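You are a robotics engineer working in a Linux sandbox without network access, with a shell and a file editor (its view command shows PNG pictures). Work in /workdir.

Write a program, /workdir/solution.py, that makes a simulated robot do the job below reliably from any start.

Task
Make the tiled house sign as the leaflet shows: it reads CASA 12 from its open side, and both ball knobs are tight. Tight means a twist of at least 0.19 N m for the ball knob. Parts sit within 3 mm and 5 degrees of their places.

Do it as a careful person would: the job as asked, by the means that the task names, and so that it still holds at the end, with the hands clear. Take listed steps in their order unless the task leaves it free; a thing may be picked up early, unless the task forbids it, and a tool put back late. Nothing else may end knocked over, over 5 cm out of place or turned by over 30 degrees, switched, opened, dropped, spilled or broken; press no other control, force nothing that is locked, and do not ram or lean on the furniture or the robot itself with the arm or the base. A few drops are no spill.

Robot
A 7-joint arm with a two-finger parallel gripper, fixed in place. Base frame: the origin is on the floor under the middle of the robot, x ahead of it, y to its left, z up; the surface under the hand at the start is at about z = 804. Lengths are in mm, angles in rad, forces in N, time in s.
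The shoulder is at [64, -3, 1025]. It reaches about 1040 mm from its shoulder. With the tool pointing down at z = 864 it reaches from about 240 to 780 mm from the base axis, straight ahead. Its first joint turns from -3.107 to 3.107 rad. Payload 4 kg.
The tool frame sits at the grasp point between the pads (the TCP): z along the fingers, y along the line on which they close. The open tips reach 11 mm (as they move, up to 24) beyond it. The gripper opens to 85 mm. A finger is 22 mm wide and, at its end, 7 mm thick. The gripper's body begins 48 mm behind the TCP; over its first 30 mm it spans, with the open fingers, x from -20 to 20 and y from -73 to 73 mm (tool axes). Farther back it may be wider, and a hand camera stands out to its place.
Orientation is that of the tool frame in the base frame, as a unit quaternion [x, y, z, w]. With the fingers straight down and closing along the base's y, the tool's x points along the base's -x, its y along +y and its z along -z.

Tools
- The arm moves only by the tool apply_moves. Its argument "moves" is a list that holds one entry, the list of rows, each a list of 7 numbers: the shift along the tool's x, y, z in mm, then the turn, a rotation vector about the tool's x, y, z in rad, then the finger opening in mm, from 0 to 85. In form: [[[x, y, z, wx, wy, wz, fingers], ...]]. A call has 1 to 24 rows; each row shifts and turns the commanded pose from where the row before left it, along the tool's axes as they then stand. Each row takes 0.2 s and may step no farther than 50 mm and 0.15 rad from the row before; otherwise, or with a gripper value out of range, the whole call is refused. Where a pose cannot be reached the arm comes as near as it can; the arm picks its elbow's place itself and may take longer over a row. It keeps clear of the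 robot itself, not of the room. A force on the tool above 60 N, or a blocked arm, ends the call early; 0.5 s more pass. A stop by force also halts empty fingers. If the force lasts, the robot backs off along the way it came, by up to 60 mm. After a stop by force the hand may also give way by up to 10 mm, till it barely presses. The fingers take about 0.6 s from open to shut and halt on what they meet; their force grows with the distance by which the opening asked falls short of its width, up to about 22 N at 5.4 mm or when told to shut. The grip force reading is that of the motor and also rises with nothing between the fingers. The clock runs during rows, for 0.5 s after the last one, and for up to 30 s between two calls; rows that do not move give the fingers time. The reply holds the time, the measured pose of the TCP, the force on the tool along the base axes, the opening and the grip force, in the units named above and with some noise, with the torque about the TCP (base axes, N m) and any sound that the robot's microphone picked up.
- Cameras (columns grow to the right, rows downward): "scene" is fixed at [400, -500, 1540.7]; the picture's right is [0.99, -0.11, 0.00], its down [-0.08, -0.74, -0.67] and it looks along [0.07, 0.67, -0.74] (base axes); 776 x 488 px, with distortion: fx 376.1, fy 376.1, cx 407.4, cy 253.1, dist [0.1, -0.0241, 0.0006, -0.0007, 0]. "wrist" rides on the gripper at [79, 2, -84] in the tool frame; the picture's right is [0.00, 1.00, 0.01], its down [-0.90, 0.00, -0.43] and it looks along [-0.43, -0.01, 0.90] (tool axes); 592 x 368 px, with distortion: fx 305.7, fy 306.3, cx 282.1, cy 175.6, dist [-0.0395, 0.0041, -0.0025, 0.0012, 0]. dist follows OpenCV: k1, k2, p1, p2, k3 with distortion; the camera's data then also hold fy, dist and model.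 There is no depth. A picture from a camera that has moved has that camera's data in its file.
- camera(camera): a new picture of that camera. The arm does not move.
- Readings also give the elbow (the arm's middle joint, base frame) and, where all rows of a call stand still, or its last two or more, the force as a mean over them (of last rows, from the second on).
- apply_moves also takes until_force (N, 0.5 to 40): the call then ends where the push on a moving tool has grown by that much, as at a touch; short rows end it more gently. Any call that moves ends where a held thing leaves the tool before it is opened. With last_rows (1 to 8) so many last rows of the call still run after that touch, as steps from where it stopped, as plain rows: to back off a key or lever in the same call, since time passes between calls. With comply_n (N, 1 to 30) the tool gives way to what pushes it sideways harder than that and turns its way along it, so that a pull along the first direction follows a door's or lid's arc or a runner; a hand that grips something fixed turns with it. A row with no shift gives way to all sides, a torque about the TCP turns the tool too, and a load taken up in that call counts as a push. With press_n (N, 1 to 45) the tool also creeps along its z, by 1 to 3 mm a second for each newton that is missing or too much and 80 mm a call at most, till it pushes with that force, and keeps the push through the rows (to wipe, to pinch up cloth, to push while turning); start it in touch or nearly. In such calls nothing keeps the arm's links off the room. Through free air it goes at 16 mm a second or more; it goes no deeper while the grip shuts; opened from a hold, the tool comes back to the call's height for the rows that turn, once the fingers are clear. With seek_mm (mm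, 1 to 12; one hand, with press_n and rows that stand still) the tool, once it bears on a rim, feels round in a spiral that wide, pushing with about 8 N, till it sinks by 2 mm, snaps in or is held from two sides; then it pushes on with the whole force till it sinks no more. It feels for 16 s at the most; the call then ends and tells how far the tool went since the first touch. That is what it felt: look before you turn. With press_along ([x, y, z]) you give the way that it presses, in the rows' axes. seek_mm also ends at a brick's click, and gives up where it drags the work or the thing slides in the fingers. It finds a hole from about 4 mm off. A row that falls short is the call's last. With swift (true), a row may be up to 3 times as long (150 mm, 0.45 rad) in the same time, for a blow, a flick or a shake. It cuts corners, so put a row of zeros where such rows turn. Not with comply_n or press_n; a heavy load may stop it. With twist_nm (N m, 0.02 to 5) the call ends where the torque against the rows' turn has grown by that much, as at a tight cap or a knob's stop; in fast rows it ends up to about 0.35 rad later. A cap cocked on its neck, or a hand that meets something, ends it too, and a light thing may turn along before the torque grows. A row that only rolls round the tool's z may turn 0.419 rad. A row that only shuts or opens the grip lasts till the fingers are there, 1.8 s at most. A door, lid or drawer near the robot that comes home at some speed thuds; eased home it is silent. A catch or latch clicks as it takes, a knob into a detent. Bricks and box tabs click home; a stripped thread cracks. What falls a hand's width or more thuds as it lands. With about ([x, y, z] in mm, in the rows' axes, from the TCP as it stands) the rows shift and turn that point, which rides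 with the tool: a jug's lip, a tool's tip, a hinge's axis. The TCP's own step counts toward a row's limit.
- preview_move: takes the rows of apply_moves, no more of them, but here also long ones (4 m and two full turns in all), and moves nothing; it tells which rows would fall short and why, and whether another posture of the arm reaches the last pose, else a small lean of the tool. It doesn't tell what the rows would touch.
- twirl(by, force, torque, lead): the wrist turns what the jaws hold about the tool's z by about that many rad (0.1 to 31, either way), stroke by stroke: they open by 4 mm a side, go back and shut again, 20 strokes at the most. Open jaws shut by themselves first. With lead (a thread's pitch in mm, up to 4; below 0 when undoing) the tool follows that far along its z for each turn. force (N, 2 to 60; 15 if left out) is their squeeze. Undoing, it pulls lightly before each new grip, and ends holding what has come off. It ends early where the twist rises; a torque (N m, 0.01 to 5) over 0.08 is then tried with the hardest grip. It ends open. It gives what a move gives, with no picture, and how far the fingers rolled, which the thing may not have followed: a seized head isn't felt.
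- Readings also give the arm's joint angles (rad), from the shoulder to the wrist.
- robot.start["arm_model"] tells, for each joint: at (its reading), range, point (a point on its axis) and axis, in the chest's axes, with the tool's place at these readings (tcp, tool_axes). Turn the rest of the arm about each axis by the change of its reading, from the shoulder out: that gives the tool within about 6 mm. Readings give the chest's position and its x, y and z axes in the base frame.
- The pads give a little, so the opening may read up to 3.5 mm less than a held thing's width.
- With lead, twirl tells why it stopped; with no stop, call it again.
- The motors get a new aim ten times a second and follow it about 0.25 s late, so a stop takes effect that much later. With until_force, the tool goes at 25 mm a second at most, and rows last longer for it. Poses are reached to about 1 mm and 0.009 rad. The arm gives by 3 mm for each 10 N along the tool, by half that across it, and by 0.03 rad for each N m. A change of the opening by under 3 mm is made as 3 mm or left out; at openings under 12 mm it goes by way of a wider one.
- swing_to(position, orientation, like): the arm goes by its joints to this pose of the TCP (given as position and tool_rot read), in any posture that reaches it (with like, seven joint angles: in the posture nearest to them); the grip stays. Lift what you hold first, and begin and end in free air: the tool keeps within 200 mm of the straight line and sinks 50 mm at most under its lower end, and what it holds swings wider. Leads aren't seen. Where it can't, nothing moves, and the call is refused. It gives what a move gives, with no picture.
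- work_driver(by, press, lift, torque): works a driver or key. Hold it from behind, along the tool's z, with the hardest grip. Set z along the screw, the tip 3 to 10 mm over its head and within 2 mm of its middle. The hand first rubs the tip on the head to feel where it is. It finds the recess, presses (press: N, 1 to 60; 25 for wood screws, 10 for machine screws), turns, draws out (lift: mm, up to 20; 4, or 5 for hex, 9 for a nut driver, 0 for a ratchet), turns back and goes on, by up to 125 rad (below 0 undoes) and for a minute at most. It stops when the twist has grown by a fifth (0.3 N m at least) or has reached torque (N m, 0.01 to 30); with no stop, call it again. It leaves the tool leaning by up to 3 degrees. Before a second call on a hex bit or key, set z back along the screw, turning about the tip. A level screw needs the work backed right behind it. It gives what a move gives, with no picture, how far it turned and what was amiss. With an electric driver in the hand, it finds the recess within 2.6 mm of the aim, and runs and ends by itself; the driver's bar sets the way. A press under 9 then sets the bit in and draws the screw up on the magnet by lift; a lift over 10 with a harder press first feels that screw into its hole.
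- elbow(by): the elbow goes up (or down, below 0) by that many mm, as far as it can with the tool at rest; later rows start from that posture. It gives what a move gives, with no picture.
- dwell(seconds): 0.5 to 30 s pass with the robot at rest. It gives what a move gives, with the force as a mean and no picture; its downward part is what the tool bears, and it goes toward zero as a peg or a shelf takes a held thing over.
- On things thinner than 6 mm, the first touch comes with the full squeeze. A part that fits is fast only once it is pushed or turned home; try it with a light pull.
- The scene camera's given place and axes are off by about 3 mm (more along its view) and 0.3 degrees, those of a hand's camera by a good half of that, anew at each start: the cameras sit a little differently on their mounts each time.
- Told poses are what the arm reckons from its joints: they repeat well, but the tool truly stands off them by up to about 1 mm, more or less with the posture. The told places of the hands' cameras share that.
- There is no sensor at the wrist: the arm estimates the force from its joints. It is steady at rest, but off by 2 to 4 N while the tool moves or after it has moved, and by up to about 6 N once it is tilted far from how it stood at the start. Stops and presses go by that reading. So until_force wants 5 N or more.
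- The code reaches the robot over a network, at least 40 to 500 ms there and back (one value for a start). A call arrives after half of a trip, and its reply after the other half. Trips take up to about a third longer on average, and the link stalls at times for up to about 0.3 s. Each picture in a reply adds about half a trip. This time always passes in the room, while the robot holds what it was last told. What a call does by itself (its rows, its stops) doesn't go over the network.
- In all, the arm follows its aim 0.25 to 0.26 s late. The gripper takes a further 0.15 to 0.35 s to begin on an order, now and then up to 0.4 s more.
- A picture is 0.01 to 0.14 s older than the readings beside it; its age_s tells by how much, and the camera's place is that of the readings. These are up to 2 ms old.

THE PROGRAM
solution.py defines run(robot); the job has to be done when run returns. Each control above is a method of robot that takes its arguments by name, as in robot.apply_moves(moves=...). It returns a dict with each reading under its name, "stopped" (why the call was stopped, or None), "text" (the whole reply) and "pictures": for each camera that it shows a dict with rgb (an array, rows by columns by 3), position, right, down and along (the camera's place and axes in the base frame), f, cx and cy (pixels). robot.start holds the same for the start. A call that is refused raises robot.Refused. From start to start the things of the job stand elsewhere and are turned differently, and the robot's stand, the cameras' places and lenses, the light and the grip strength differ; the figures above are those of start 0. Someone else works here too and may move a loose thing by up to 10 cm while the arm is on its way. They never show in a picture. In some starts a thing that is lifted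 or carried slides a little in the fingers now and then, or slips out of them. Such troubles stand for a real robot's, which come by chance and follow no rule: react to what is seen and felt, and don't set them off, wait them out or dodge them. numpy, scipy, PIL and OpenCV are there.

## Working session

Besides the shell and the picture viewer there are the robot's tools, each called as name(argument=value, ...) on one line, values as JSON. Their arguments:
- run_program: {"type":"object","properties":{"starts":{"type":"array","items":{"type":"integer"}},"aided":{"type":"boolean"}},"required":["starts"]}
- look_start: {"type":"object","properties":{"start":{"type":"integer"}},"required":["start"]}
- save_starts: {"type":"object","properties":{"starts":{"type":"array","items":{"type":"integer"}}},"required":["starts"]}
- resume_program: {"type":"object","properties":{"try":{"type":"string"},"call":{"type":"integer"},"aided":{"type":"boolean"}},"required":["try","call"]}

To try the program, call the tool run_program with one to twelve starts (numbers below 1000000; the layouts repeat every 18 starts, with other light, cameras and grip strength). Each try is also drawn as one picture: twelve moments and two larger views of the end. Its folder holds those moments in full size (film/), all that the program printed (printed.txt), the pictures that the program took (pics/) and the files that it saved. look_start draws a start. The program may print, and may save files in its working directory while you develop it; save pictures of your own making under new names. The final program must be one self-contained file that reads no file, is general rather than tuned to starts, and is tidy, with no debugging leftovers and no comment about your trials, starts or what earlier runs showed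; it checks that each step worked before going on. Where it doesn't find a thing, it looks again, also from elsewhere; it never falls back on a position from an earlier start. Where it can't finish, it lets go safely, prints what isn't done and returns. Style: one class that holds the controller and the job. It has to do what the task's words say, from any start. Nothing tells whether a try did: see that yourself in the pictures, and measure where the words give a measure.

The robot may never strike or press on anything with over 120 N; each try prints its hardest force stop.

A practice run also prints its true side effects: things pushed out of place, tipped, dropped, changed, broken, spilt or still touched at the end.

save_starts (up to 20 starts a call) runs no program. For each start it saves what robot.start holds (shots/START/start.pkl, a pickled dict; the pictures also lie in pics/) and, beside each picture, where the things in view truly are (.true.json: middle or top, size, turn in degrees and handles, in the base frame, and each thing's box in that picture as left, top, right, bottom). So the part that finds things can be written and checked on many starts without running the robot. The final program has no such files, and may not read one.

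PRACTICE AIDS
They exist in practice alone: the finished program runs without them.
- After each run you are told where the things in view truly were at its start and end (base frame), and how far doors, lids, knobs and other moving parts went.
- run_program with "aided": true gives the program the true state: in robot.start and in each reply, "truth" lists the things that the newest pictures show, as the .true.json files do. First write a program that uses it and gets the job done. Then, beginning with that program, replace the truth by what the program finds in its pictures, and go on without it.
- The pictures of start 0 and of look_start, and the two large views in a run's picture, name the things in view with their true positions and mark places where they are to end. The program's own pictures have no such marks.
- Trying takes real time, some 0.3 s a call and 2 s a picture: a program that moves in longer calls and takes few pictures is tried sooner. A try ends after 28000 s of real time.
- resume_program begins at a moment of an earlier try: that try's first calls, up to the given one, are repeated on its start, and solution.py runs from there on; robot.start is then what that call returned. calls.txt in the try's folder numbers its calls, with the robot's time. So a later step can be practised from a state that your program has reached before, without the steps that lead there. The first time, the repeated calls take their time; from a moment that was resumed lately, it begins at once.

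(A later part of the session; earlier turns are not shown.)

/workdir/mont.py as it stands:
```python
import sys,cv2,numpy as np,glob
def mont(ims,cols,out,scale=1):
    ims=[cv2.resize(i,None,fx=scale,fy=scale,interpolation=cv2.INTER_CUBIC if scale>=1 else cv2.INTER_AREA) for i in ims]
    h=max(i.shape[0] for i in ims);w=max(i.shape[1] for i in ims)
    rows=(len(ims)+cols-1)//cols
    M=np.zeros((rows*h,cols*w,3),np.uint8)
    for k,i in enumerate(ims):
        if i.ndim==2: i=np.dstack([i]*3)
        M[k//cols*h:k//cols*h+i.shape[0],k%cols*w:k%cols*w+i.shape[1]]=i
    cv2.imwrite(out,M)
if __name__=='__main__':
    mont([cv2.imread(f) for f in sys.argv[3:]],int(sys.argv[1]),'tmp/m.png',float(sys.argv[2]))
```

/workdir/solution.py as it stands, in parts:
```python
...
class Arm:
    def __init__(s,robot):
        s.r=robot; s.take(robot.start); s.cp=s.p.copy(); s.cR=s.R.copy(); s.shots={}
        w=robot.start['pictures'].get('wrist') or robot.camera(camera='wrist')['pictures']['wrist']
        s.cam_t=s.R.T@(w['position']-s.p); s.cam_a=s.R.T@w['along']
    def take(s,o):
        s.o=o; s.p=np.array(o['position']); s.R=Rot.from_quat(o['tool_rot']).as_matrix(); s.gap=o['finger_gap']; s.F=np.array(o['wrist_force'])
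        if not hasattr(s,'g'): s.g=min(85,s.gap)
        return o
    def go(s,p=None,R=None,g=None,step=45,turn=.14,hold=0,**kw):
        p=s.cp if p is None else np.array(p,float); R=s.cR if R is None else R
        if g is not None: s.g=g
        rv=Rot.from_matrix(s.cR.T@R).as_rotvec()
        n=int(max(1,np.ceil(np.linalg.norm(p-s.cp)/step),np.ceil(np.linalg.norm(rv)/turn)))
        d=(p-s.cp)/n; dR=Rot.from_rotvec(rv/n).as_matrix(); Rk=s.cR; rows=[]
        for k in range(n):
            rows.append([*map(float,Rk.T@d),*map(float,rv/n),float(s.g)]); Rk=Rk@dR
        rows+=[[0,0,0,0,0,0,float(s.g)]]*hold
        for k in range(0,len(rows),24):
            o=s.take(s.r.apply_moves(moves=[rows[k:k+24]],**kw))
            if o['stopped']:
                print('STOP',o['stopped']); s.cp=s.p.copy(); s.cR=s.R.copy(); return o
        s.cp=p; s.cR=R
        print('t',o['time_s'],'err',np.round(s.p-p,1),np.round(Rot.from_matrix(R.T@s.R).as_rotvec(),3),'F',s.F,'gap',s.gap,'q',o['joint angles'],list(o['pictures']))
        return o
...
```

View /workdir/tmp/m.png

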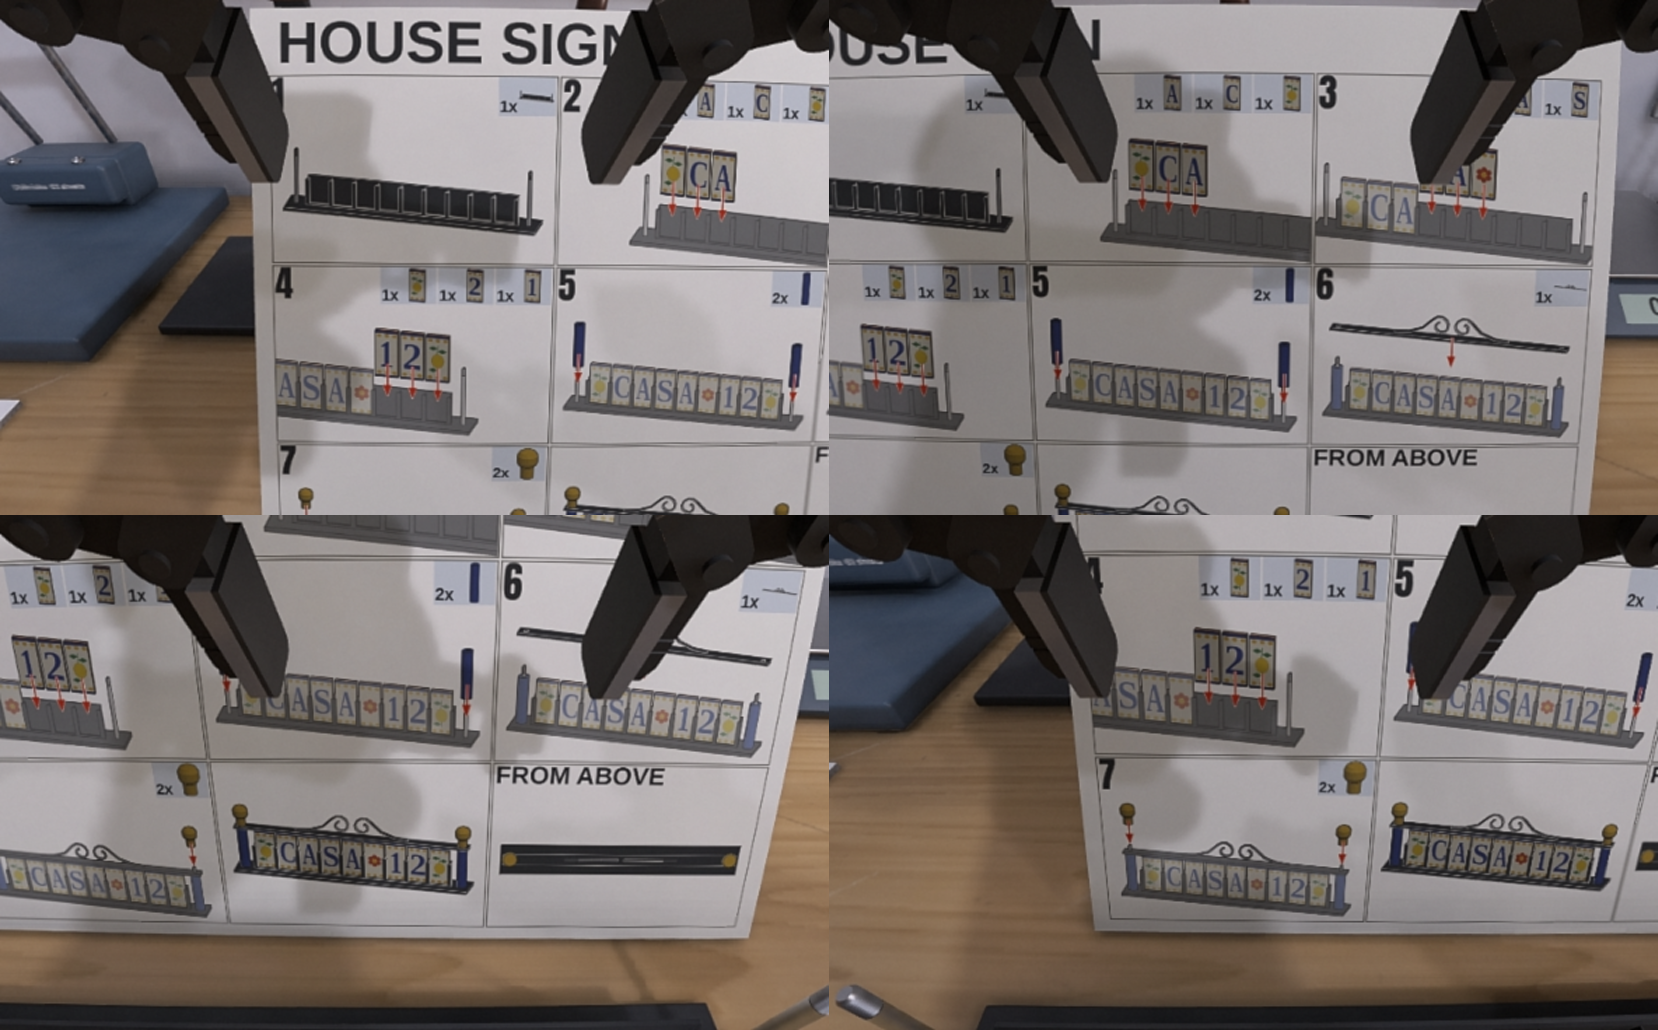

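run_program(starts=[0], aided=true)

```text
start 0: the program ran to its end; ended at 27 s after 24 calls; force stops 0; side effects: none; picture: runs/004_start0/film.png
truly, at the start (base frame, mm): sign frame middle [596.0, 167.0, 854.0], turned -83.0 degrees; letter s tile middle [443.0, 562.0, 850.0], turned 113.0 degrees; lemon tile middle [593.0, -281.0, 850.0], turned -80.0 degrees; number one tile middle [569.0, -159.0, 850.0], turned -80.0 degrees; letter a tile middle [614.0, -233.0, 850.0], turned -85.0 degrees; flower tile middle [519.0, 510.0, 850.0], turned -81.0 degrees; pillar middle [333.0, 508.0, 850.0], turned -15.0 degrees; letter a tile middle [413.0, 511.0, 850.0], turned 104.0 degrees; number two tile middle [483.0, 566.0, 850.0], turned -99.0 degrees; lemon tile middle [495.0, 439.0, 850.0], turned 96.0 degrees; letter c tile middle [499.0, -178.0, 850.0], turned 107.0 degrees; pillar middle [443.0, -210.0, 850.0], turned -154.0 degrees; top rail middle [416.0, 124.0, 839.0], turned 96.0 degrees; ball knob middle [402.0, 425.0, 825.0], turned 51.0 degrees; ball knob middle [432.0, -171.0, 825.0], turned -72.0 degrees; left tile rack middle [428.0, 501.0, 819.0], turned -84.0 degrees
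truly, at the end (base frame, mm): sign frame middle [596.0, 167.0, 854.0], turned -83.0 degrees; letter s tile middle [443.0, 562.0, 850.0], turned 113.0 degrees; lemon tile middle [593.0, -281.0, 850.0], turned -80.0 degrees; number one tile middle [569.0, -159.0, 850.0], turned -80.0 degrees; letter a tile middle [614.0, -233.0, 850.0], turned -85.0 degrees; flower tile middle [519.0, 510.0, 850.0], turned -81.0 degrees; pillar middle [333.0, 508.0, 850.0], turned -15.0 degrees; letter a tile middle [413.0, 511.0, 850.0], turned 104.0 degrees; number two tile middle [483.0, 566.0, 850.0], turned -99.0 degrees; lemon tile middle [495.0, 439.0, 850.0], turned 96.0 degrees; letter c tile middle [499.0, -178.0, 850.0], turned 107.0 degrees; pillar middle [443.0, -210.0, 850.0], turned -154.0 degrees; top rail middle [416.0, 124.0, 839.0], turned 96.0 degrees; ball knob middle [402.0, 425.0, 825.0], turned 51.0 degrees; ball knob middle [432.0, -171.0, 825.0], turned -72.0 degrees; left tile rack middle [428.0, 501.0, 819.0], turned -84.0 degrees
f0 [ 535.  160. 1045.]
t 2.7 err [-0.1  0.7  0.2] [-0.002 -0.002  0.004] F [-0.1  0.  -1.2] gap 85.2 q [0.38, 0.466, 0.099, 1.253, -0.047, 1.422, 2.972] []
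f1 [550. 161. 916.]
t 5.3 err [ 0.1 -0.3 -0.7] [ 0.     0.002 -0.001] F [-0.1 -0.6 -0.3] gap 85.2 q [0.38, 0.394, 0.003, 1.939, 0.274, 0.4, 2.656] []
f2 [632. 170. 911.]
t 8.0 err [-5.  -0.8 -0.5] [-0.003 -0.043 -0.003] F [-1.3  3.   0.8] gap 85.2 q [0.244, 1.229, -0.141, 0.255, 0.061, 2.047, 2.967] []
f3 [614. 324. 941.]
t 8.9 err [   9.1 -135.2  -28.1] [ 0.001 -0.051 -0.002] F [ 0.9 -0.5 -1.1] gap 85.2 q [0.272, 1.222, -0.143, 0.258, 0.058, 2.04, 2.934] []
f4 [532. 314. 936.]
t 11.6 err [   8.7 -134.7  -31.1] [-0.006 -0.052  0.002] F [-0.3  1.  -2.1] gap 85.2 q [0.281, 0.412, -0.206, 2.007, 0.738, 0.344, 2.159] []
f5 [566. 339. 945.]
t 14.1 err [   9.5 -135.1  -29.6] [-0.047 -0.017  0.012] F [-1.4 -0.5  0. ] gap 85.2 q [0.435, 0.651, -0.079, 1.389, 0.272, 1.066, 1.463] []
r0 [389. 120. 982.]
t 16.7 err [   6.7 -134.8  -40.4] [-0.001 -0.054 -0.002] F [-0.5  1.  -1. ] gap 85.2 q [-0.789, 0.272, -0.888, 2.032, 0.267, 0.899, 3.026] []
r1 [428. 303. 923.]
t 18.6 err [   9.8 -134.6  -37.3] [-0.004 -0.05  -0.002] F [-2.   1.  -0.1] gap 85.2 q [-0.075, 0.759, -0.752, 1.553, 0.368, 1.293, 2.519] []
k0 [398. 421. 922.]
t 20.5 err [  10.2 -134.4  -36.6] [ 0.029 -0.045 -0.   ] F [ 0.1 -1.4 -0.3] gap 85.2 q [0.154, 0.653, -0.859, 1.763, 0.637, 0.976, 2.573] []
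k1 [346. 491. 994.]
t 22.2 err [   7.4 -135.3  -39.1] [-0.006 -0.054  0.005] F [-1.3  0.6 -1. ] gap 85.2 q [0.546, 0.41, -0.679, 1.819, 0.668, 0.934, 1.707] []
k2 [ 428.  461. 1010.]
t 25.4 err [   6.3 -135.1  -35.2] [ 0.05  -0.013 -0.001] F [-0.4  2.1 -0.6] gap 85.2 q [0.103, 1.204, -1.861, 1.454, 1.274, 1.874, 3.063] []
k3 [ 497.  501. 1000.]
t 26.5 err [ -61.3 -174.   -26.3] [0.175 0.163 1.521] F [-1.1  1.2 -1.1] gap 85.2 q [0.162, 1.33, -2.042, 1.445, 1.414, 2.051, 3.06] []
```

```bash
cd /workdir; python3 -c "
from mont import *
fs=sorted(glob.glob('runs/004_start0/pics/*wrist.png'))[1:]
mont([cv2.imread(fs[i])[::-1,::-1] for i in (0,1,2,4,5,6)],2,'tmp/m.png',1.4)"
```

```text
(no output)
```

View /workdir/tmp/m.png

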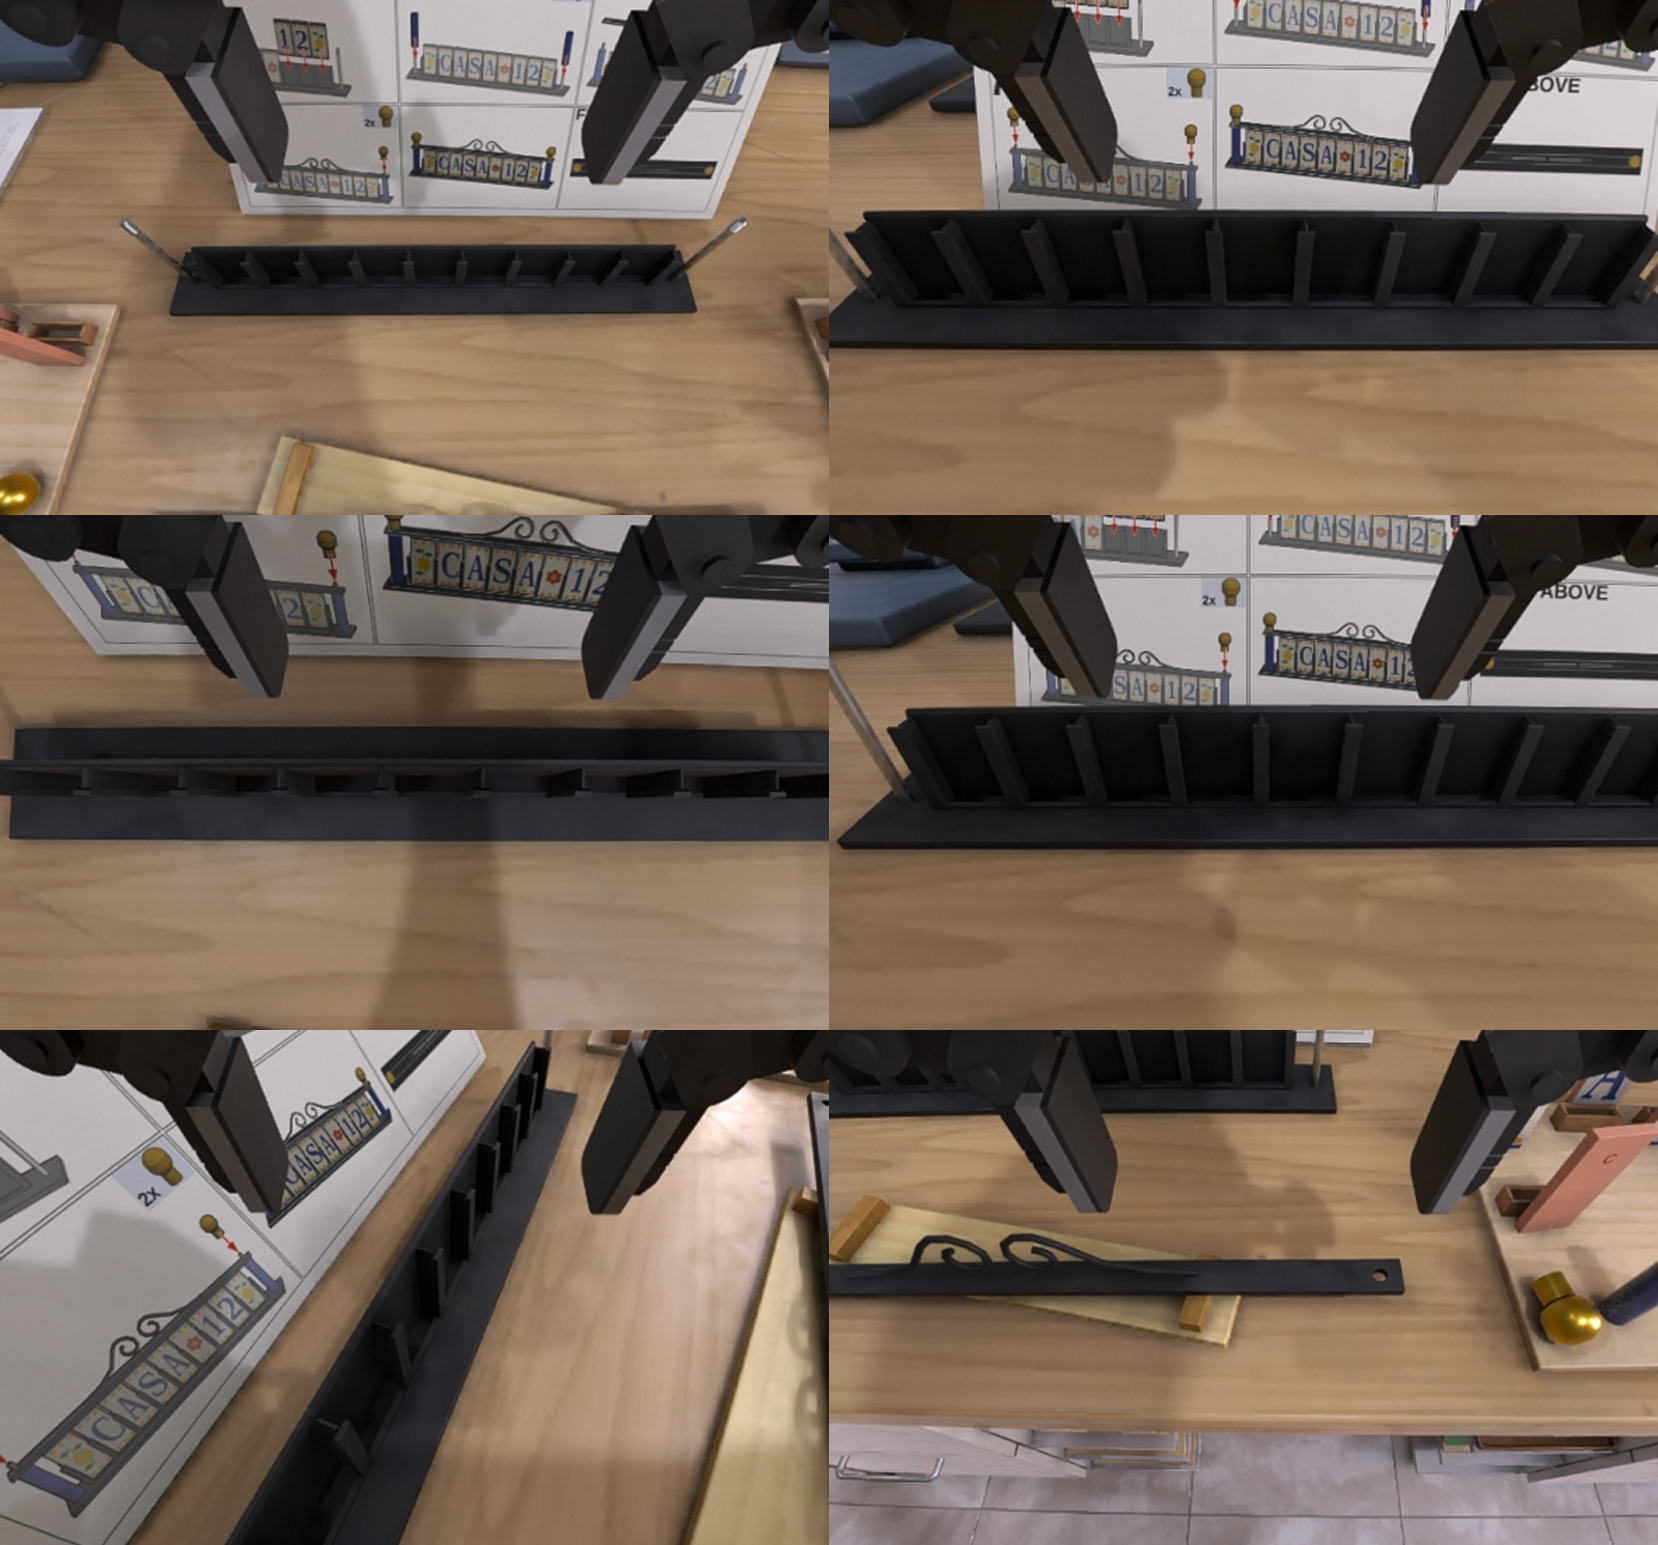

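```bash
cd /workdir; python3 -c "
from mont import *
fs=sorted(glob.glob('runs/004_start0/pics/*wrist.png'))[1:]
mont([cv2.imread(fs[i])[::-1,::-1] for i in (7,8,9,10)],2,'tmp/m.png',1.4)
import json
for i in range(18):
    t=json.load(open(f'shots/{i}/pics/000_scene.true.json'))['things']
    z=[x for x in t if x['name']=='sign frame'][0]['foot_top_z'][0]
    print(i,z,[(x['name'][:6],x['tilt'],x['centre'][2]-z,[a-z for a in x['foot_top_z']]) for x in t if x['tilt']!=0 or 'rail' in x['name']], set(x['name'] for x in t if not any(k in x['name'] for k in ('tile','pillar','knob','rail','frame'))))
import pickle
d=pickle.load(open('runs/004_start0/shots.pkl','rb'))
print(d['k1']['truth'][0:2], d['k1']['text'], d['k1']['taken'])
"
```

```text
0 804.0 [('top ra', 3, 35.0, [4.0, 65.0]), ('ball k', 90, 21.0, [5.0, 37.0]), ('ball k', 90, 21.0, [5.0, 37.0])] set()
1 809.0 [('top ra', 4, 34.0, [0.0, 67.0]), ('ball k', 90, 20.0, [4.0, 36.0]), ('ball k', 90, 20.0, [4.0, 36.0])] set()
2 799.0 [('top ra', 0, 39.0, [18.0, 60.0]), ('ball k', 102, 14.0, [-5.0, 34.0]), ('ball k', 78, 12.0, [-10.0, 34.0]), ('rail r', 0, 9.0, [0.0, 18.0])] set()
3 799.0 [('top ra', 0, 39.0, [18.0, 60.0]), ('ball k', 99, 15.0, [-5.0, 34.0]), ('ball k', 90, 21.0, [5.0, 37.0]), ('rail r', 0, 9.0, [0.0, 18.0])] set()
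4 802.0 [('top ra', 4, 34.0, [0.0, 68.0]), ('ball k', 90, 20.0, [4.0, 36.0]), ('ball k', 90, 20.0, [4.0, 36.0])] set()
5 794.0 [('top ra', 0, 21.0, [0.0, 42.0]), ('ball k', 90, 20.0, [4.0, 36.0]), ('ball k', 78, 12.0, [-10.0, 34.0])] set()
6 806.0 [('top ra', 12, 38.0, [0.0, 76.0]), ('ball k', 77, 12.0, [-7.0, 32.0]), ('ball k', 90, 13.0, [-3.0, 29.0]), ('rail r', 180, 9.0, [0.0, 19.0])] set()
7 798.0 [('top ra', 0, 39.0, [18.0, 60.0]), ('ball k', 90, 20.0, [4.0, 36.0]), ('ball k', 90, 20.0, [4.0, 36.0]), ('rail r', 0, 9.0, [0.0, 18.0])] set()
8 805.0 [('top ra', 4, 33.0, [0.0, 65.0]), ('ball k', 90, 20.0, [5.0, 36.0]), ('ball k', 90, 20.0, [5.0, 36.0]), ('rail r', 0, 9.0, [0.0, 18.0])] set()
9 808.0 [('top ra', 3, 35.0, [4.0, 66.0]), ('ball k', 96, 14.0, [-1.0, 29.0]), ('ball k', 99, 14.0, [-5.0, 34.0])] set()
10 804.0 [('top ra', 0, 39.0, [18.0, 60.0]), ('ball k', 90, 21.0, [5.0, 37.0]), ('ball k', 90, 21.0, [5.0, 37.0]), ('rail r', 0, 9.0, [0.0, 18.0])] set()
11 790.0 [('top ra', 0, 39.0, [18.0, 61.0]), ('ball k', 90, 21.0, [5.0, 37.0]), ('ball k', 90, 21.0, [5.0, 37.0])] set()
12 810.0 [('top ra', 0, 39.0, [18.0, 60.0]), ('ball k', 77, 12.0, [-8.0, 31.0]), ('ball k', 90, 20.0, [5.0, 36.0]), ('rail r', 0, 9.0, [0.0, 18.0])] set()
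13 809.0 [('top ra', 90, 10.0, [0.0, 20.0]), ('ball k', 90, 20.0, [4.0, 36.0]), ('ball k', 90, 20.0, [4.0, 36.0])] set()
14 794.0 [('top ra', 0, 39.0, [18.0, 60.0]), ('ball k', 90, 13.0, [-3.0, 28.0]), ('ball k', 90, 21.0, [5.0, 36.0]), ('rail r', 0, 9.0, [0.0, 18.0])] set()
15 790.0 [('top ra', 0, 39.0, [18.0, 60.0]), ('ball k', 90, 13.0, [-3.0, 29.0]), ('ball k', 90, 21.0, [5.0, 37.0])] set()
16 795.0 [('top ra', 0, 39.0, [18.0, 60.0]), ('ball k', 90, 20.0, [5.0, 36.0]), ('ball k', 90, 20.0, [5.0, 36.0])] set()
17 809.0 [('top ra', 0, 29.0, [8.0, 51.0]), ('ball k', 90, 21.0, [5.0, 37.0]), ('ball k', 77, 12.0, [-8.0, 32.0])] set()
[{'name': 'sign frame', 'centre': [596.0, 167.0, 854.0], 'size': [424.0, 56.0, 100.0], 'yaw': -83.0, 'tilt': 0, 'foot_top_z': [804.0, 904.0]}, {'name': 'letter s tile', 'centre': [443.0, 562.0, 850.0], 'size': [35.0, 7.0, 75.0], 'yaw': 113.0, 'tilt': 0, 'foot_top_z': [812.0, 887.0]}] taken 
```

View /workdir/tmp/m.png

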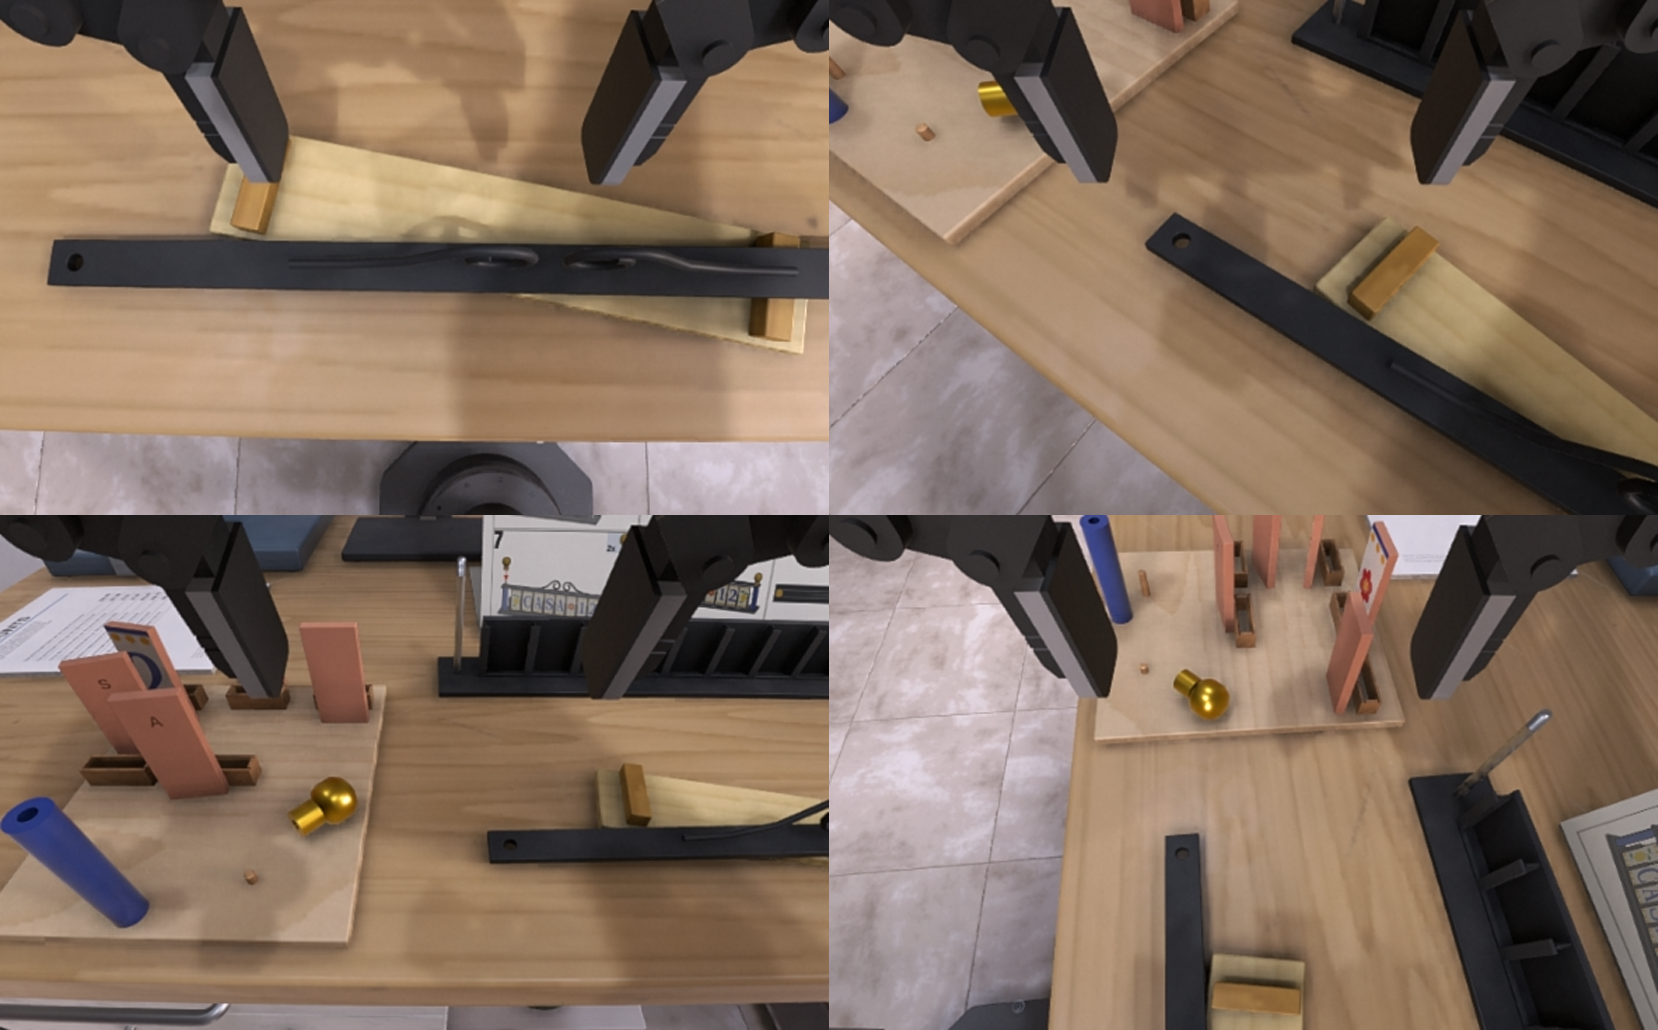

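save_starts(starts=[18,19,20,21,22,23,24,25,26,27,28,29,30,31,32,33,34,35,36,37])

```text
shots/18: start.pkl, pics/000_scene.true.json, pics/000_wrist.true.json
shots/19: start.pkl, pics/000_scene.true.json, pics/000_wrist.true.json
shots/20: start.pkl, pics/000_scene.true.json, pics/000_wrist.true.json
shots/21: start.pkl, pics/000_scene.true.json, pics/000_wrist.true.json
shots/22: start.pkl, pics/000_scene.true.json, pics/000_wrist.true.json
shots/23: start.pkl, pics/000_scene.true.json, pics/000_wrist.true.json
shots/24: start.pkl, pics/000_scene.true.json, pics/000_wrist.true.json
shots/25: start.pkl, pics/000_scene.true.json, pics/000_wrist.true.json
shots/26: start.pkl, pics/000_scene.true.json, pics/000_wrist.true.json
shots/27: start.pkl, pics/000_scene.true.json, pics/000_wrist.true.json
shots/28: start.pkl, pics/000_scene.true.json, pics/000_wrist.true.json
shots/29: start.pkl, pics/000_scene.true.json, pics/000_wrist.true.json
shots/30: start.pkl, pics/000_scene.true.json, pics/000_wrist.true.json
shots/31: start.pkl, pics/000_scene.true.json, pics/000_wrist.true.json
shots/32: start.pkl, pics/000_scene.true.json, pics/000_wrist.true.json
shots/33: start.pkl, pics/000_scene.true.json, pics/000_wrist.true.json
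shots/34: start.pkl, pics/000_scene.true.json, pics/000_wrist.true.json
shots/35: start.pkl, pics/000_scene.true.json, pics/000_wrist.true.json
shots/36: start.pkl, pics/000_scene.true.json, pics/000_wrist.true.json
shots/37: start.pkl, pics/000_scene.true.json, pics/000_wrist.true.json
```

save_starts(starts=[38,39,40,41,42,43,44,45,46,47,48,49,50,51,52,53,54,55,56,57])

```text
shots/38: start.pkl, pics/000_scene.true.json, pics/000_wrist.true.json
shots/39: start.pkl, pics/000_scene.true.json, pics/000_wrist.true.json
shots/40: start.pkl, pics/000_scene.true.json, pics/000_wrist.true.json
shots/41: start.pkl, pics/000_scene.true.json, pics/000_wrist.true.json
shots/42: start.pkl, pics/000_scene.true.json, pics/000_wrist.true.json
shots/43: start.pkl, pics/000_scene.true.json, pics/000_wrist.true.json
shots/44: start.pkl, pics/000_scene.true.json, pics/000_wrist.true.json
shots/45: start.pkl, pics/000_scene.true.json, pics/000_wrist.true.json
shots/46: start.pkl, pics/000_scene.true.json, pics/000_wrist.true.json
shots/47: start.pkl, pics/000_scene.true.json, pics/000_wrist.true.json
shots/48: start.pkl, pics/000_scene.true.json, pics/000_wrist.true.json
shots/49: start.pkl, pics/000_scene.true.json, pics/000_wrist.true.json
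shots/50: start.pkl, pics/000_scene.true.json, pics/000_wrist.true.json
shots/51: start.pkl, pics/000_scene.true.json, pics/000_wrist.true.json
shots/52: start.pkl, pics/000_scene.true.json, pics/000_wrist.true.json
shots/53: start.pkl, pics/000_scene.true.json, pics/000_wrist.true.json
shots/54: start.pkl, pics/000_scene.true.json, pics/000_wrist.true.json
shots/55: start.pkl, pics/000_scene.true.json, pics/000_wrist.true.json
shots/56: start.pkl, pics/000_scene.true.json, pics/000_wrist.true.json
shots/57: start.pkl, pics/000_scene.true.json, pics/000_wrist.true.json
```

```bash
cd /workdir; python3 -c "
import json
for i in (0,18,36,54,2,20,38,13,31,49):
    t=json.load(open(f'shots/{i}/pics/000_scene.true.json'))['things']
    print(i,'; '.join(f\"{x['name'].replace(' tile','').replace('letter ','').replace('number ','')[:6]} {[int(v) for v in x['centre']]} {int(x['yaw'])}/{x['tilt']}\" for x in t[:15]))
for i in range(58):
    t=json.load(open(f'shots/{i}/pics/000_scene.true.json'))['things']
    z=t[0]['foot_top_z'][0]
    print(i,int(t[0]['yaw']),[(x['name'][:2],x['tilt'],int(x['centre'][2]-z)) for x in t[1:15] if x['tilt']!=0 or 'rail' in x['name'] or abs(x['centre'][2]-z-46)>1.5])
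"
```

```text
0 sign f [596, 167, 854] -83/0; s [443, 562, 850] 113/0; lemon [593, -281, 850] -80/0; one [569, -159, 850] -80/0; a [614, -233, 850] -85/0; flower [519, 510, 850] -81/0; pillar [333, 508, 850] -15/0; a [413, 511, 850] 104/0; two [483, 566, 850] -99/0; lemon [495, 439, 850] 96/0; c [499, -178, 850] 107/0; pillar [443, -210, 850] -154/0; top ra [416, 124, 839] 96/3; ball k [402, 425, 825] 51/90; ball k [432, -171, 825] -72/90
18 sign f [596, 167, 854] -83/0; s [443, 562, 850] 113/0; lemon [593, -281, 850] -80/0; one [569, -159, 850] -80/0; a [614, -233, 850] -85/0; flower [519, 510, 850] -81/0; pillar [333, 508, 850] -15/0; a [413, 511, 850] 104/0; two [483, 566, 850] -99/0; lemon [495, 439, 850] 96/0; c [499, -178, 850] 107/0; pillar [443, -210, 850] -154/0; top ra [416, 124, 839] 96/3; ball k [402, 425, 825] 51/90; ball k [432, -171, 825] -72/90
36 sign f [596, 167, 854] -83/0; s [443, 562, 850] 113/0; lemon [593, -281, 850] -80/0; one [569, -159, 850] -80/0; a [614, -233, 850] -85/0; flower [519, 510, 850] -81/0; pillar [333, 508, 850] -15/0; a [413, 511, 850] 104/0; two [483, 566, 850] -99/0; lemon [495, 439, 850] 96/0; c [499, -178, 850] 107/0; pillar [443, -210, 850] -154/0; top ra [416, 124, 839] 96/3; ball k [402, 425, 825] 51/90; ball k [432, -171, 825] -72/90
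54 sign f [596, 167, 854] -83/0; s [443, 562, 850] 113/0; lemon [593, -281, 850] -80/0; one [569, -159, 850] -80/0; a [614, -233, 850] -85/0; flower [519, 509, 850] -81/0; pillar [333, 508, 850] -15/0; a [413, 511, 850] 104/0; two [483, 566, 850] -99/0; lemon [495, 439, 850] 96/0; c [499, -178, 850] 107/0; pillar [443, -210, 850] -154/0; top ra [416, 124, 839] 96/3; ball k [402, 424, 825] 51/90; ball k [432, -171, 825] -72/90
2 sign f [654, 73, 849] 85/0; s [618, 373, 844] 87/0; lemon [533, -231, 844] -81/0; one [634, -181, 844] -97/0; a [630, -255, 844] -82/0; flower [525, 422, 844] 94/0; pillar [471, 506, 845] 5/0; a [530, 507, 844] 91/0; two [626, 505, 844] 87/0; lemon [624, -310, 844] 84/0; c [602, 426, 844] -114/0; pillar [454, -253, 845] -131/0; top ra [463, 86, 838] 98/0; ball k [534, 343, 813] -157/102; ball k [407, -288, 811] 153/78
20 sign f [654, 73, 849] 85/0; s [618, 373, 844] 87/0; lemon [533, -231, 844] -81/0; one [634, -182, 844] -97/0; a [630, -255, 844] -82/0; flower [525, 421, 844] 94/0; pillar [471, 506, 845] 5/0; a [530, 507, 844] 91/0; two [626, 504, 844] 87/0; lemon [624, -310, 844] 84/0; c [602, 426, 844] -114/0; pillar [453, -253, 845] -131/0; top ra [463, 86, 838] 98/0; ball k [534, 343, 813] -157/102; ball k [407, -288, 811] 153/78
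38 sign f [654, 73, 849] 85/0; s [618, 373, 844] 87/0; lemon [533, -231, 844] -81/0; one [634, -182, 844] -97/0; a [630, -255, 844] -82/0; flower [525, 421, 844] 94/0; pillar [471, 506, 845] 5/0; a [530, 507, 844] 91/0; two [626, 504, 844] 87/0; lemon [624, -310, 844] 84/0; c [602, 426, 844] -114/0; pillar [453, -253, 845] -131/0; top ra [463, 86, 838] 98/0; ball k [534, 343, 813] -157/102; ball k [407, -288, 811] 153/78
13 sign f [584, 81, 859] -80/0; s [611, -272, 854] 118/0; lemon [424, 457, 854] -84/0; one [492, 400, 854] 93/0; a [484, 469, 854] 101/0; flower [530, -220, 854] 119/0; pillar [375, 416, 855] -122/0; a [575, -208, 854] 117/0; two [443, 395, 854] -81/0; lemon [489, 340, 854] 93/0; c [634, -327, 854] 120/0; pillar [442, -271, 855] -127/0; top ra [374, 55, 819] -89/90; ball k [375, 468, 829] -130/90; ball k [555, -327, 829] 46/90
31 sign f [584, 81, 859] -80/0; s [611, -272, 854] 118/0; lemon [424, 457, 854] -84/0; one [491, 400, 854] 93/0; a [484, 469, 854] 101/0; flower [530, -219, 854] 119/0; pillar [375, 416, 855] -122/0; a [575, -207, 854] 117/0; two [443, 395, 854] -81/0; lemon [489, 340, 854] 93/0; c [634, -327, 854] 120/0; pillar [442, -271, 855] -127/0; top ra [374, 55, 819] -89/90; ball k [375, 468, 829] -130/90; ball k [555, -326, 829] 46/90
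49 sign f [584, 81, 859] -80/0; s [611, -272, 854] 118/0; lemon [424, 457, 854] -84/0; one [492, 400, 854] 93/0; a [484, 469, 854] 101/0; flower [530, -220, 854] 119/0; pillar [375, 416, 855] -122/0; a [575, -208, 854] 117/0; two [443, 395, 854] -81/0; lemon [489, 340, 854] 93/0; c [634, -327, 854] 120/0; pillar [442, -271, 855] -127/0; top ra [374, 55, 819] -89/90; ball k [375, 468, 829] -130/90; ball k [555, -327, 829] 46/90
0 -83 [('to', 3, 35), ('ba', 90, 21), ('ba', 90, 21)]
1 -97 [('to', 4, 34), ('ba', 90, 20), ('ba', 90, 20)]
2 85 [('to', 0, 39), ('ba', 102, 14), ('ba', 78, 12)]
3 -83 [('to', 0, 39), ('ba', 99, 15), ('ba', 90, 21)]
4 -84 [('to', 4, 34), ('ba', 90, 20), ('ba', 90, 20)]
5 -89 [('to', 0, 21), ('ba', 90, 20), ('ba', 78, 12)]
6 -87 [('to', 12, 38), ('ba', 77, 12), ('ba', 90, 13)]
7 -89 [('to', 0, 39), ('ba', 90, 20), ('ba', 90, 20)]
8 -99 [('to', 4, 33), ('ba', 90, 20), ('ba', 90, 20)]
9 -83 [('to', 3, 35), ('ba', 96, 14), ('ba', 99, 14)]
10 -86 [('to', 0, 39), ('ba', 90, 21), ('ba', 90, 21)]
11 -97 [('to', 0, 39), ('ba', 90, 21), ('ba', 90, 21)]
12 -96 [('to', 0, 39), ('ba', 77, 12), ('ba', 90, 20)]
13 -80 [('to', 90, 10), ('ba', 90, 20), ('ba', 90, 20)]
14 -91 [('to', 0, 39), ('ba', 90, 13), ('ba', 90, 21)]
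15 -88 [('to', 0, 39), ('ba', 90, 13), ('ba', 90, 21)]
16 -91 [('to', 0, 39), ('ba', 90, 20), ('ba', 90, 20)]
17 -97 [('to', 0, 29), ('ba', 90, 21), ('ba', 77, 12)]
18 -83 [('to', 3, 35), ('ba', 90, 21), ('ba', 90, 21)]
19 -97 [('to', 4, 34), ('ba', 90, 20), ('ba', 90, 20)]
20 85 [('to', 0, 39), ('ba', 102, 14), ('ba', 78, 12)]
21 -83 [('to', 0, 39), ('ba', 99, 15), ('ba', 90, 21)]
22 -84 [('to', 4, 34), ('ba', 90, 20), ('ba', 90, 20)]
23 -89 [('to', 0, 21), ('ba', 90, 20), ('ba', 78, 12)]
24 -87 [('to', 12, 38), ('ba', 77, 12), ('ba', 90, 13)]
25 -89 [('to', 0, 39), ('ba', 90, 20), ('ba', 90, 20)]
26 -99 [('to', 4, 33), ('ba', 90, 20), ('ba', 90, 20)]
27 -83 [('to', 3, 35), ('ba', 96, 14), ('ba', 99, 14)]
28 -86 [('to', 0, 39), ('ba', 90, 21), ('ba', 90, 21)]
29 -97 [('to', 0, 39), ('ba', 90, 21), ('ba', 90, 21)]
30 -96 [('to', 0, 39), ('ba', 77, 12), ('ba', 90, 20)]
31 -80 [('to', 90, 10), ('ba', 90, 20), ('ba', 90, 20)]
32 -91 [('to', 0, 39), ('ba', 90, 13), ('ba', 90, 21)]
33 -88 [('to', 0, 39), ('ba', 90, 13), ('ba', 90, 21)]
34 -91 [('to', 0, 39), ('ba', 90, 20), ('ba', 90, 20)]
35 -97 [('to', 0, 29), ('ba', 90, 21), ('ba', 77, 12)]
36 -83 [('to', 3, 35), ('ba', 90, 21), ('ba', 90, 21)]
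37 -97 [('to', 4, 34), ('ba', 90, 20), ('ba', 90, 20)]
38 85 [('to', 0, 39), ('ba', 102, 14), ('ba', 78, 12)]
39 -83 [('to', 0, 39), ('ba', 99, 15), ('ba', 90, 21)]
40 -84 [('to', 4, 34), ('ba', 90, 20), ('ba', 90, 20)]
41 -89 [('to', 0, 21), ('ba', 90, 20), ('ba', 78, 12)]
42 -87 [('to', 12, 38), ('ba', 77, 12), ('ba', 90, 13)]
43 -89 [('to', 0, 39), ('ba', 90, 20), ('ba', 90, 20)]
44 -99 [('to', 4, 33), ('ba', 90, 20), ('ba', 90, 20)]
45 -83 [('to', 3, 35), ('ba', 99, 14), ('ra', 0, 9)]
46 -86 [('to', 0, 39), ('ba', 90, 21), ('ba', 90, 21)]
47 -97 [('to', 0, 39), ('ba', 90, 21), ('ba', 90, 21)]
48 -97 [('to', 0, 39), ('ba', 77, 12), ('ba', 90, 20)]
49 -80 [('to', 90, 10), ('ba', 90, 20), ('ba', 90, 20)]
50 -91 [('to', 0, 39), ('ba', 90, 13), ('ba', 90, 21)]
51 -88 [('to', 0, 39), ('ba', 90, 13), ('ba', 90, 21)]
52 -91 [('to', 0, 39), ('ba', 90, 20), ('ba', 90, 20)]
53 -97 [('to', 0, 29), ('ba', 90, 21), ('ba', 77, 12)]
54 -83 [('to', 3, 35), ('ba', 90, 21), ('ba', 90, 21)]
55 -97 [('to', 4, 34), ('ba', 90, 20), ('ba', 90, 20)]
56 85 [('to', 0, 39), ('ba', 102, 14), ('ba', 78, 12)]
57 -83 [('to', 0, 39), ('ba', 99, 15), ('ba', 90, 21)]
```

```bash
cd /workdir
cat > base.py <<'EOF'
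import numpy as np, pickle, time
from scipy.spatial.transform import Rotation as Rot
def unit(v):
    v=np.asarray(v,float); return v/np.linalg.norm(v)
def rot(v): return Rot.from_rotvec(v).as_matrix()
def rotvec(R): return Rot.from_matrix(R).as_rotvec()
def down(yaw=0.,pitch=0.,roll=0.):
    return Rot.from_euler('z',yaw,degrees=True).as_matrix()@Rot.from_euler('y',-pitch,degrees=True).as_matrix()@Rot.from_euler('x',roll,degrees=True).as_matrix()@np.diag([-1.,1,-1])
class Arm:
    def __init__(s,robot):
        s.r=robot; s.take(robot.start); s.shots={}
        w=robot.start['pictures']['wrist']
        s.cam_t=s.R.T@(w['position']-s.p); s.cam_a=s.R.T@w['along']
        m=robot.start['arm_model']; c=np.array(robot.start['chest position']); A=np.array(robot.start['chest axes']).T
        s.q0=np.array(m['at']); s.lim=np.array(m['range']); s.pt=np.array(m['point'])@A.T+c; s.ax=np.array([unit(A@a) for a in m['axis']])
        s.tcp=A@m['tcp']+c; s.tR=A@np.array(m['tool_axes']).T
        s.shots['start']=robot.start
    def fk(s,q):
        R=np.eye(3); t=np.zeros(3); P=[];A=[]
        for Rk,p,a in zip(rot(s.ax*(q-s.q0)[:,None]),s.pt,s.ax):
            P.append(R@p+t);A.append(R@a); t=t+R@(p-Rk@p); R=R@Rk
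        return R@s.tcp+t,R@s.tR,np.array(P),np.array(A)
    def ik1(s,p,R,q):
        q=q.copy()
        for it in range(60):
            t,Rt,P,A=s.fk(q)
            e=np.r_[(p-t)/300,rotvec(R@Rt.T)]
            J=np.vstack([np.cross(A,t-P).T/300,A.T])
            Ji=J.T@np.linalg.inv(J@J.T+1e-3*np.eye(6))
            g=np.zeros(7); g[2]=-q[2]*.3
            g+=3*(np.clip(q,s.lim[:,0]+.25,s.lim[:,1]-.25)-q)
            d=Ji@e+(g-Ji@(J@g))*(it<40)
            d*=min(1,.4/(abs(d).max()+1e-9)); q=np.clip(q+d,s.lim[:,0]+.03,s.lim[:,1]-.03)
            if abs(d).max()<1e-3: break
        return q if np.linalg.norm(e)<3e-3 else None
    def ik(s,p,R):
        w=p-310*R[:,2]; az=np.arctan2(w[1],w[0]-60); best=None
        for q5,q6 in((0,1.2),(0,-.8),(1.4,1),(-1.4,1)):
            for q7 in(-2,0,2):
                q=s.ik1(p,R,np.array([az,.5,0,1.5,q5,q6,q7]))
                if q is not None:
                    c=2*abs(q[2])+.5*abs(q[4])+.1*abs(q-s.q).sum()
                    if best is None or c<best[0]: best=c,q
            if best and best[0]<1.2: break
        return best and best[1]
    def take(s,o):
        s.o=o; s.p=np.array(o['position']); s.R=Rot.from_quat(o['tool_rot']).as_matrix(); s.gap=o['finger_gap']; s.F=np.array(o['wrist_force']); s.q=np.array(o['joint angles'])
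        if not hasattr(s,'g'): s.g=min(85,s.gap)
        return o
    def rep(s,tag,p,R):
        print(tag,'t',s.o['time_s'],'err',np.round(s.p-p,1),np.round(rotvec(s.R@R.T),3),'F',s.F,'gap',s.gap,s.o['grip_force'],s.o['stopped'] or '')
    def swing(s,p,R,quiet=False):
        p=np.array(p,float); q=s.ik(p,R)
        if q is None: print('no ik',p); return None
        try: o=s.take(s.r.swing_to(position=p.tolist(),orientation=Rot.from_matrix(R).as_quat().tolist(),like=q.tolist()))
        except s.r.Refused as e: print('refused',e); return None
        if not quiet: s.rep('swing',p,R); print('   dq',np.round(s.q-q,2),'fk',np.round(s.fk(s.q)[0]-s.p,1))
        return o
    def go(s,p=None,R=None,g=None,step=45,turn=.14,hold=0,quiet=False,**kw):
        p=s.p if p is None else np.array(p,float); R=s.R if R is None else R
        if g is not None: s.g=g
        rv=rotvec(s.R.T@R)
        n=int(max(1,np.ceil(np.linalg.norm(p-s.p)/step),np.ceil(np.linalg.norm(rv)/turn)))
        d=(p-s.p)/n; dR=rot(rv/n); Rk=s.R; rows=[]
        for k in range(n):
            rows.append([*map(float,Rk.T@d),*map(float,rv/n),float(s.g)]); Rk=Rk@dR
        rows+=[[0,0,0,0,0,0,float(s.g)]]*hold
        for k in range(0,len(rows),24):
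            o=s.take(s.r.apply_moves(moves=[rows[k:k+24]],**kw))
            if o['stopped']: break
        if not quiet: s.rep('go',p,R)
        return o
    def look(s,name,target,dist,yaw,pitch,roll=0,zmin=0):
        R=down(yaw,pitch,roll)
        p=np.array(target)-dist*(R@s.cam_a)-R@s.cam_t
        if s.p[2]<990: s.go([s.p[0],s.p[1],1000],quiet=True)
        if s.swing([p[0],p[1],max(p[2],1000)],R,quiet=True) is None: return
        if p[2]<1000: s.go(p,R,quiet=True)
        return s.snap(name)
    def snap(s,name,cam='wrist'):
        o=s.r.camera(camera=cam); o['pose']=s.o; s.shots[name]=o
        return o
    def save(s):
        pickle.dump(s.shots,open('shots.pkl','wb'))
EOF
cat base.py > solution.py; cat >> solution.py <<'EOF'
def run(robot):
    a=Arm(robot)
    p=np.array([590,160,1000.]);R=down(97)
    a.swing(p,R); print(a.o['text'])
    a.take(robot.dwell(seconds=1)); a.rep('dwell',p,R)
    for k in range(3): a.go(p,R)
    for k in range(3):
        p=p-[0,0,20]; a.go(p,R)
    for k in range(3): a.go(p,R)
    for d in ([.3,0,0],[.3,0,0],[.3,0,0],[-.3,0,0],[-.3,0,0],[-.3,0,0],[0,.3,0],[0,.3,0],[0,.3,0],[0,-.3,0],[0,-.3,0],[0,-.3,0]):
        a.go(a.p+d,quiet=True); a.rep(str(d),p,R)
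    for g in (85,60,40,26,18,12,7,0):
        a.go(g=g,quiet=True); print(g,a.gap,a.o['grip_force'],a.o['time_s']); a.snap('g%d'%g)
    a.go(g=85)
    u=np.array([np.cos(np.radians(97)),np.sin(np.radians(97)),0]); c=np.array([596,167,850])
    a.look('a',c+150*u,190,97,0)
    a.look('b',c+150*u,190,-83,0)
    a.look('c',c+150*u,190,187,0)
    a.look('d',c+150*u,210,7,25)
    a.look('e',c+150*u,190,97,-20)
    a.look('f',c-150*u,190,-83,0)
    a.look('g',c-150*u,190,187,-20)
    a.look('h',c-150*u,190,97,0)
    a.look('i',c,140,187,-20)
    a.look('j',c,145,97,-10)
    a.look('k',c,160,40,20)
    a.look('l',c,170,7,35)
    a.look('m',c,330,187,-20)
    a.save()
EOF
```

```text
(no output)
```

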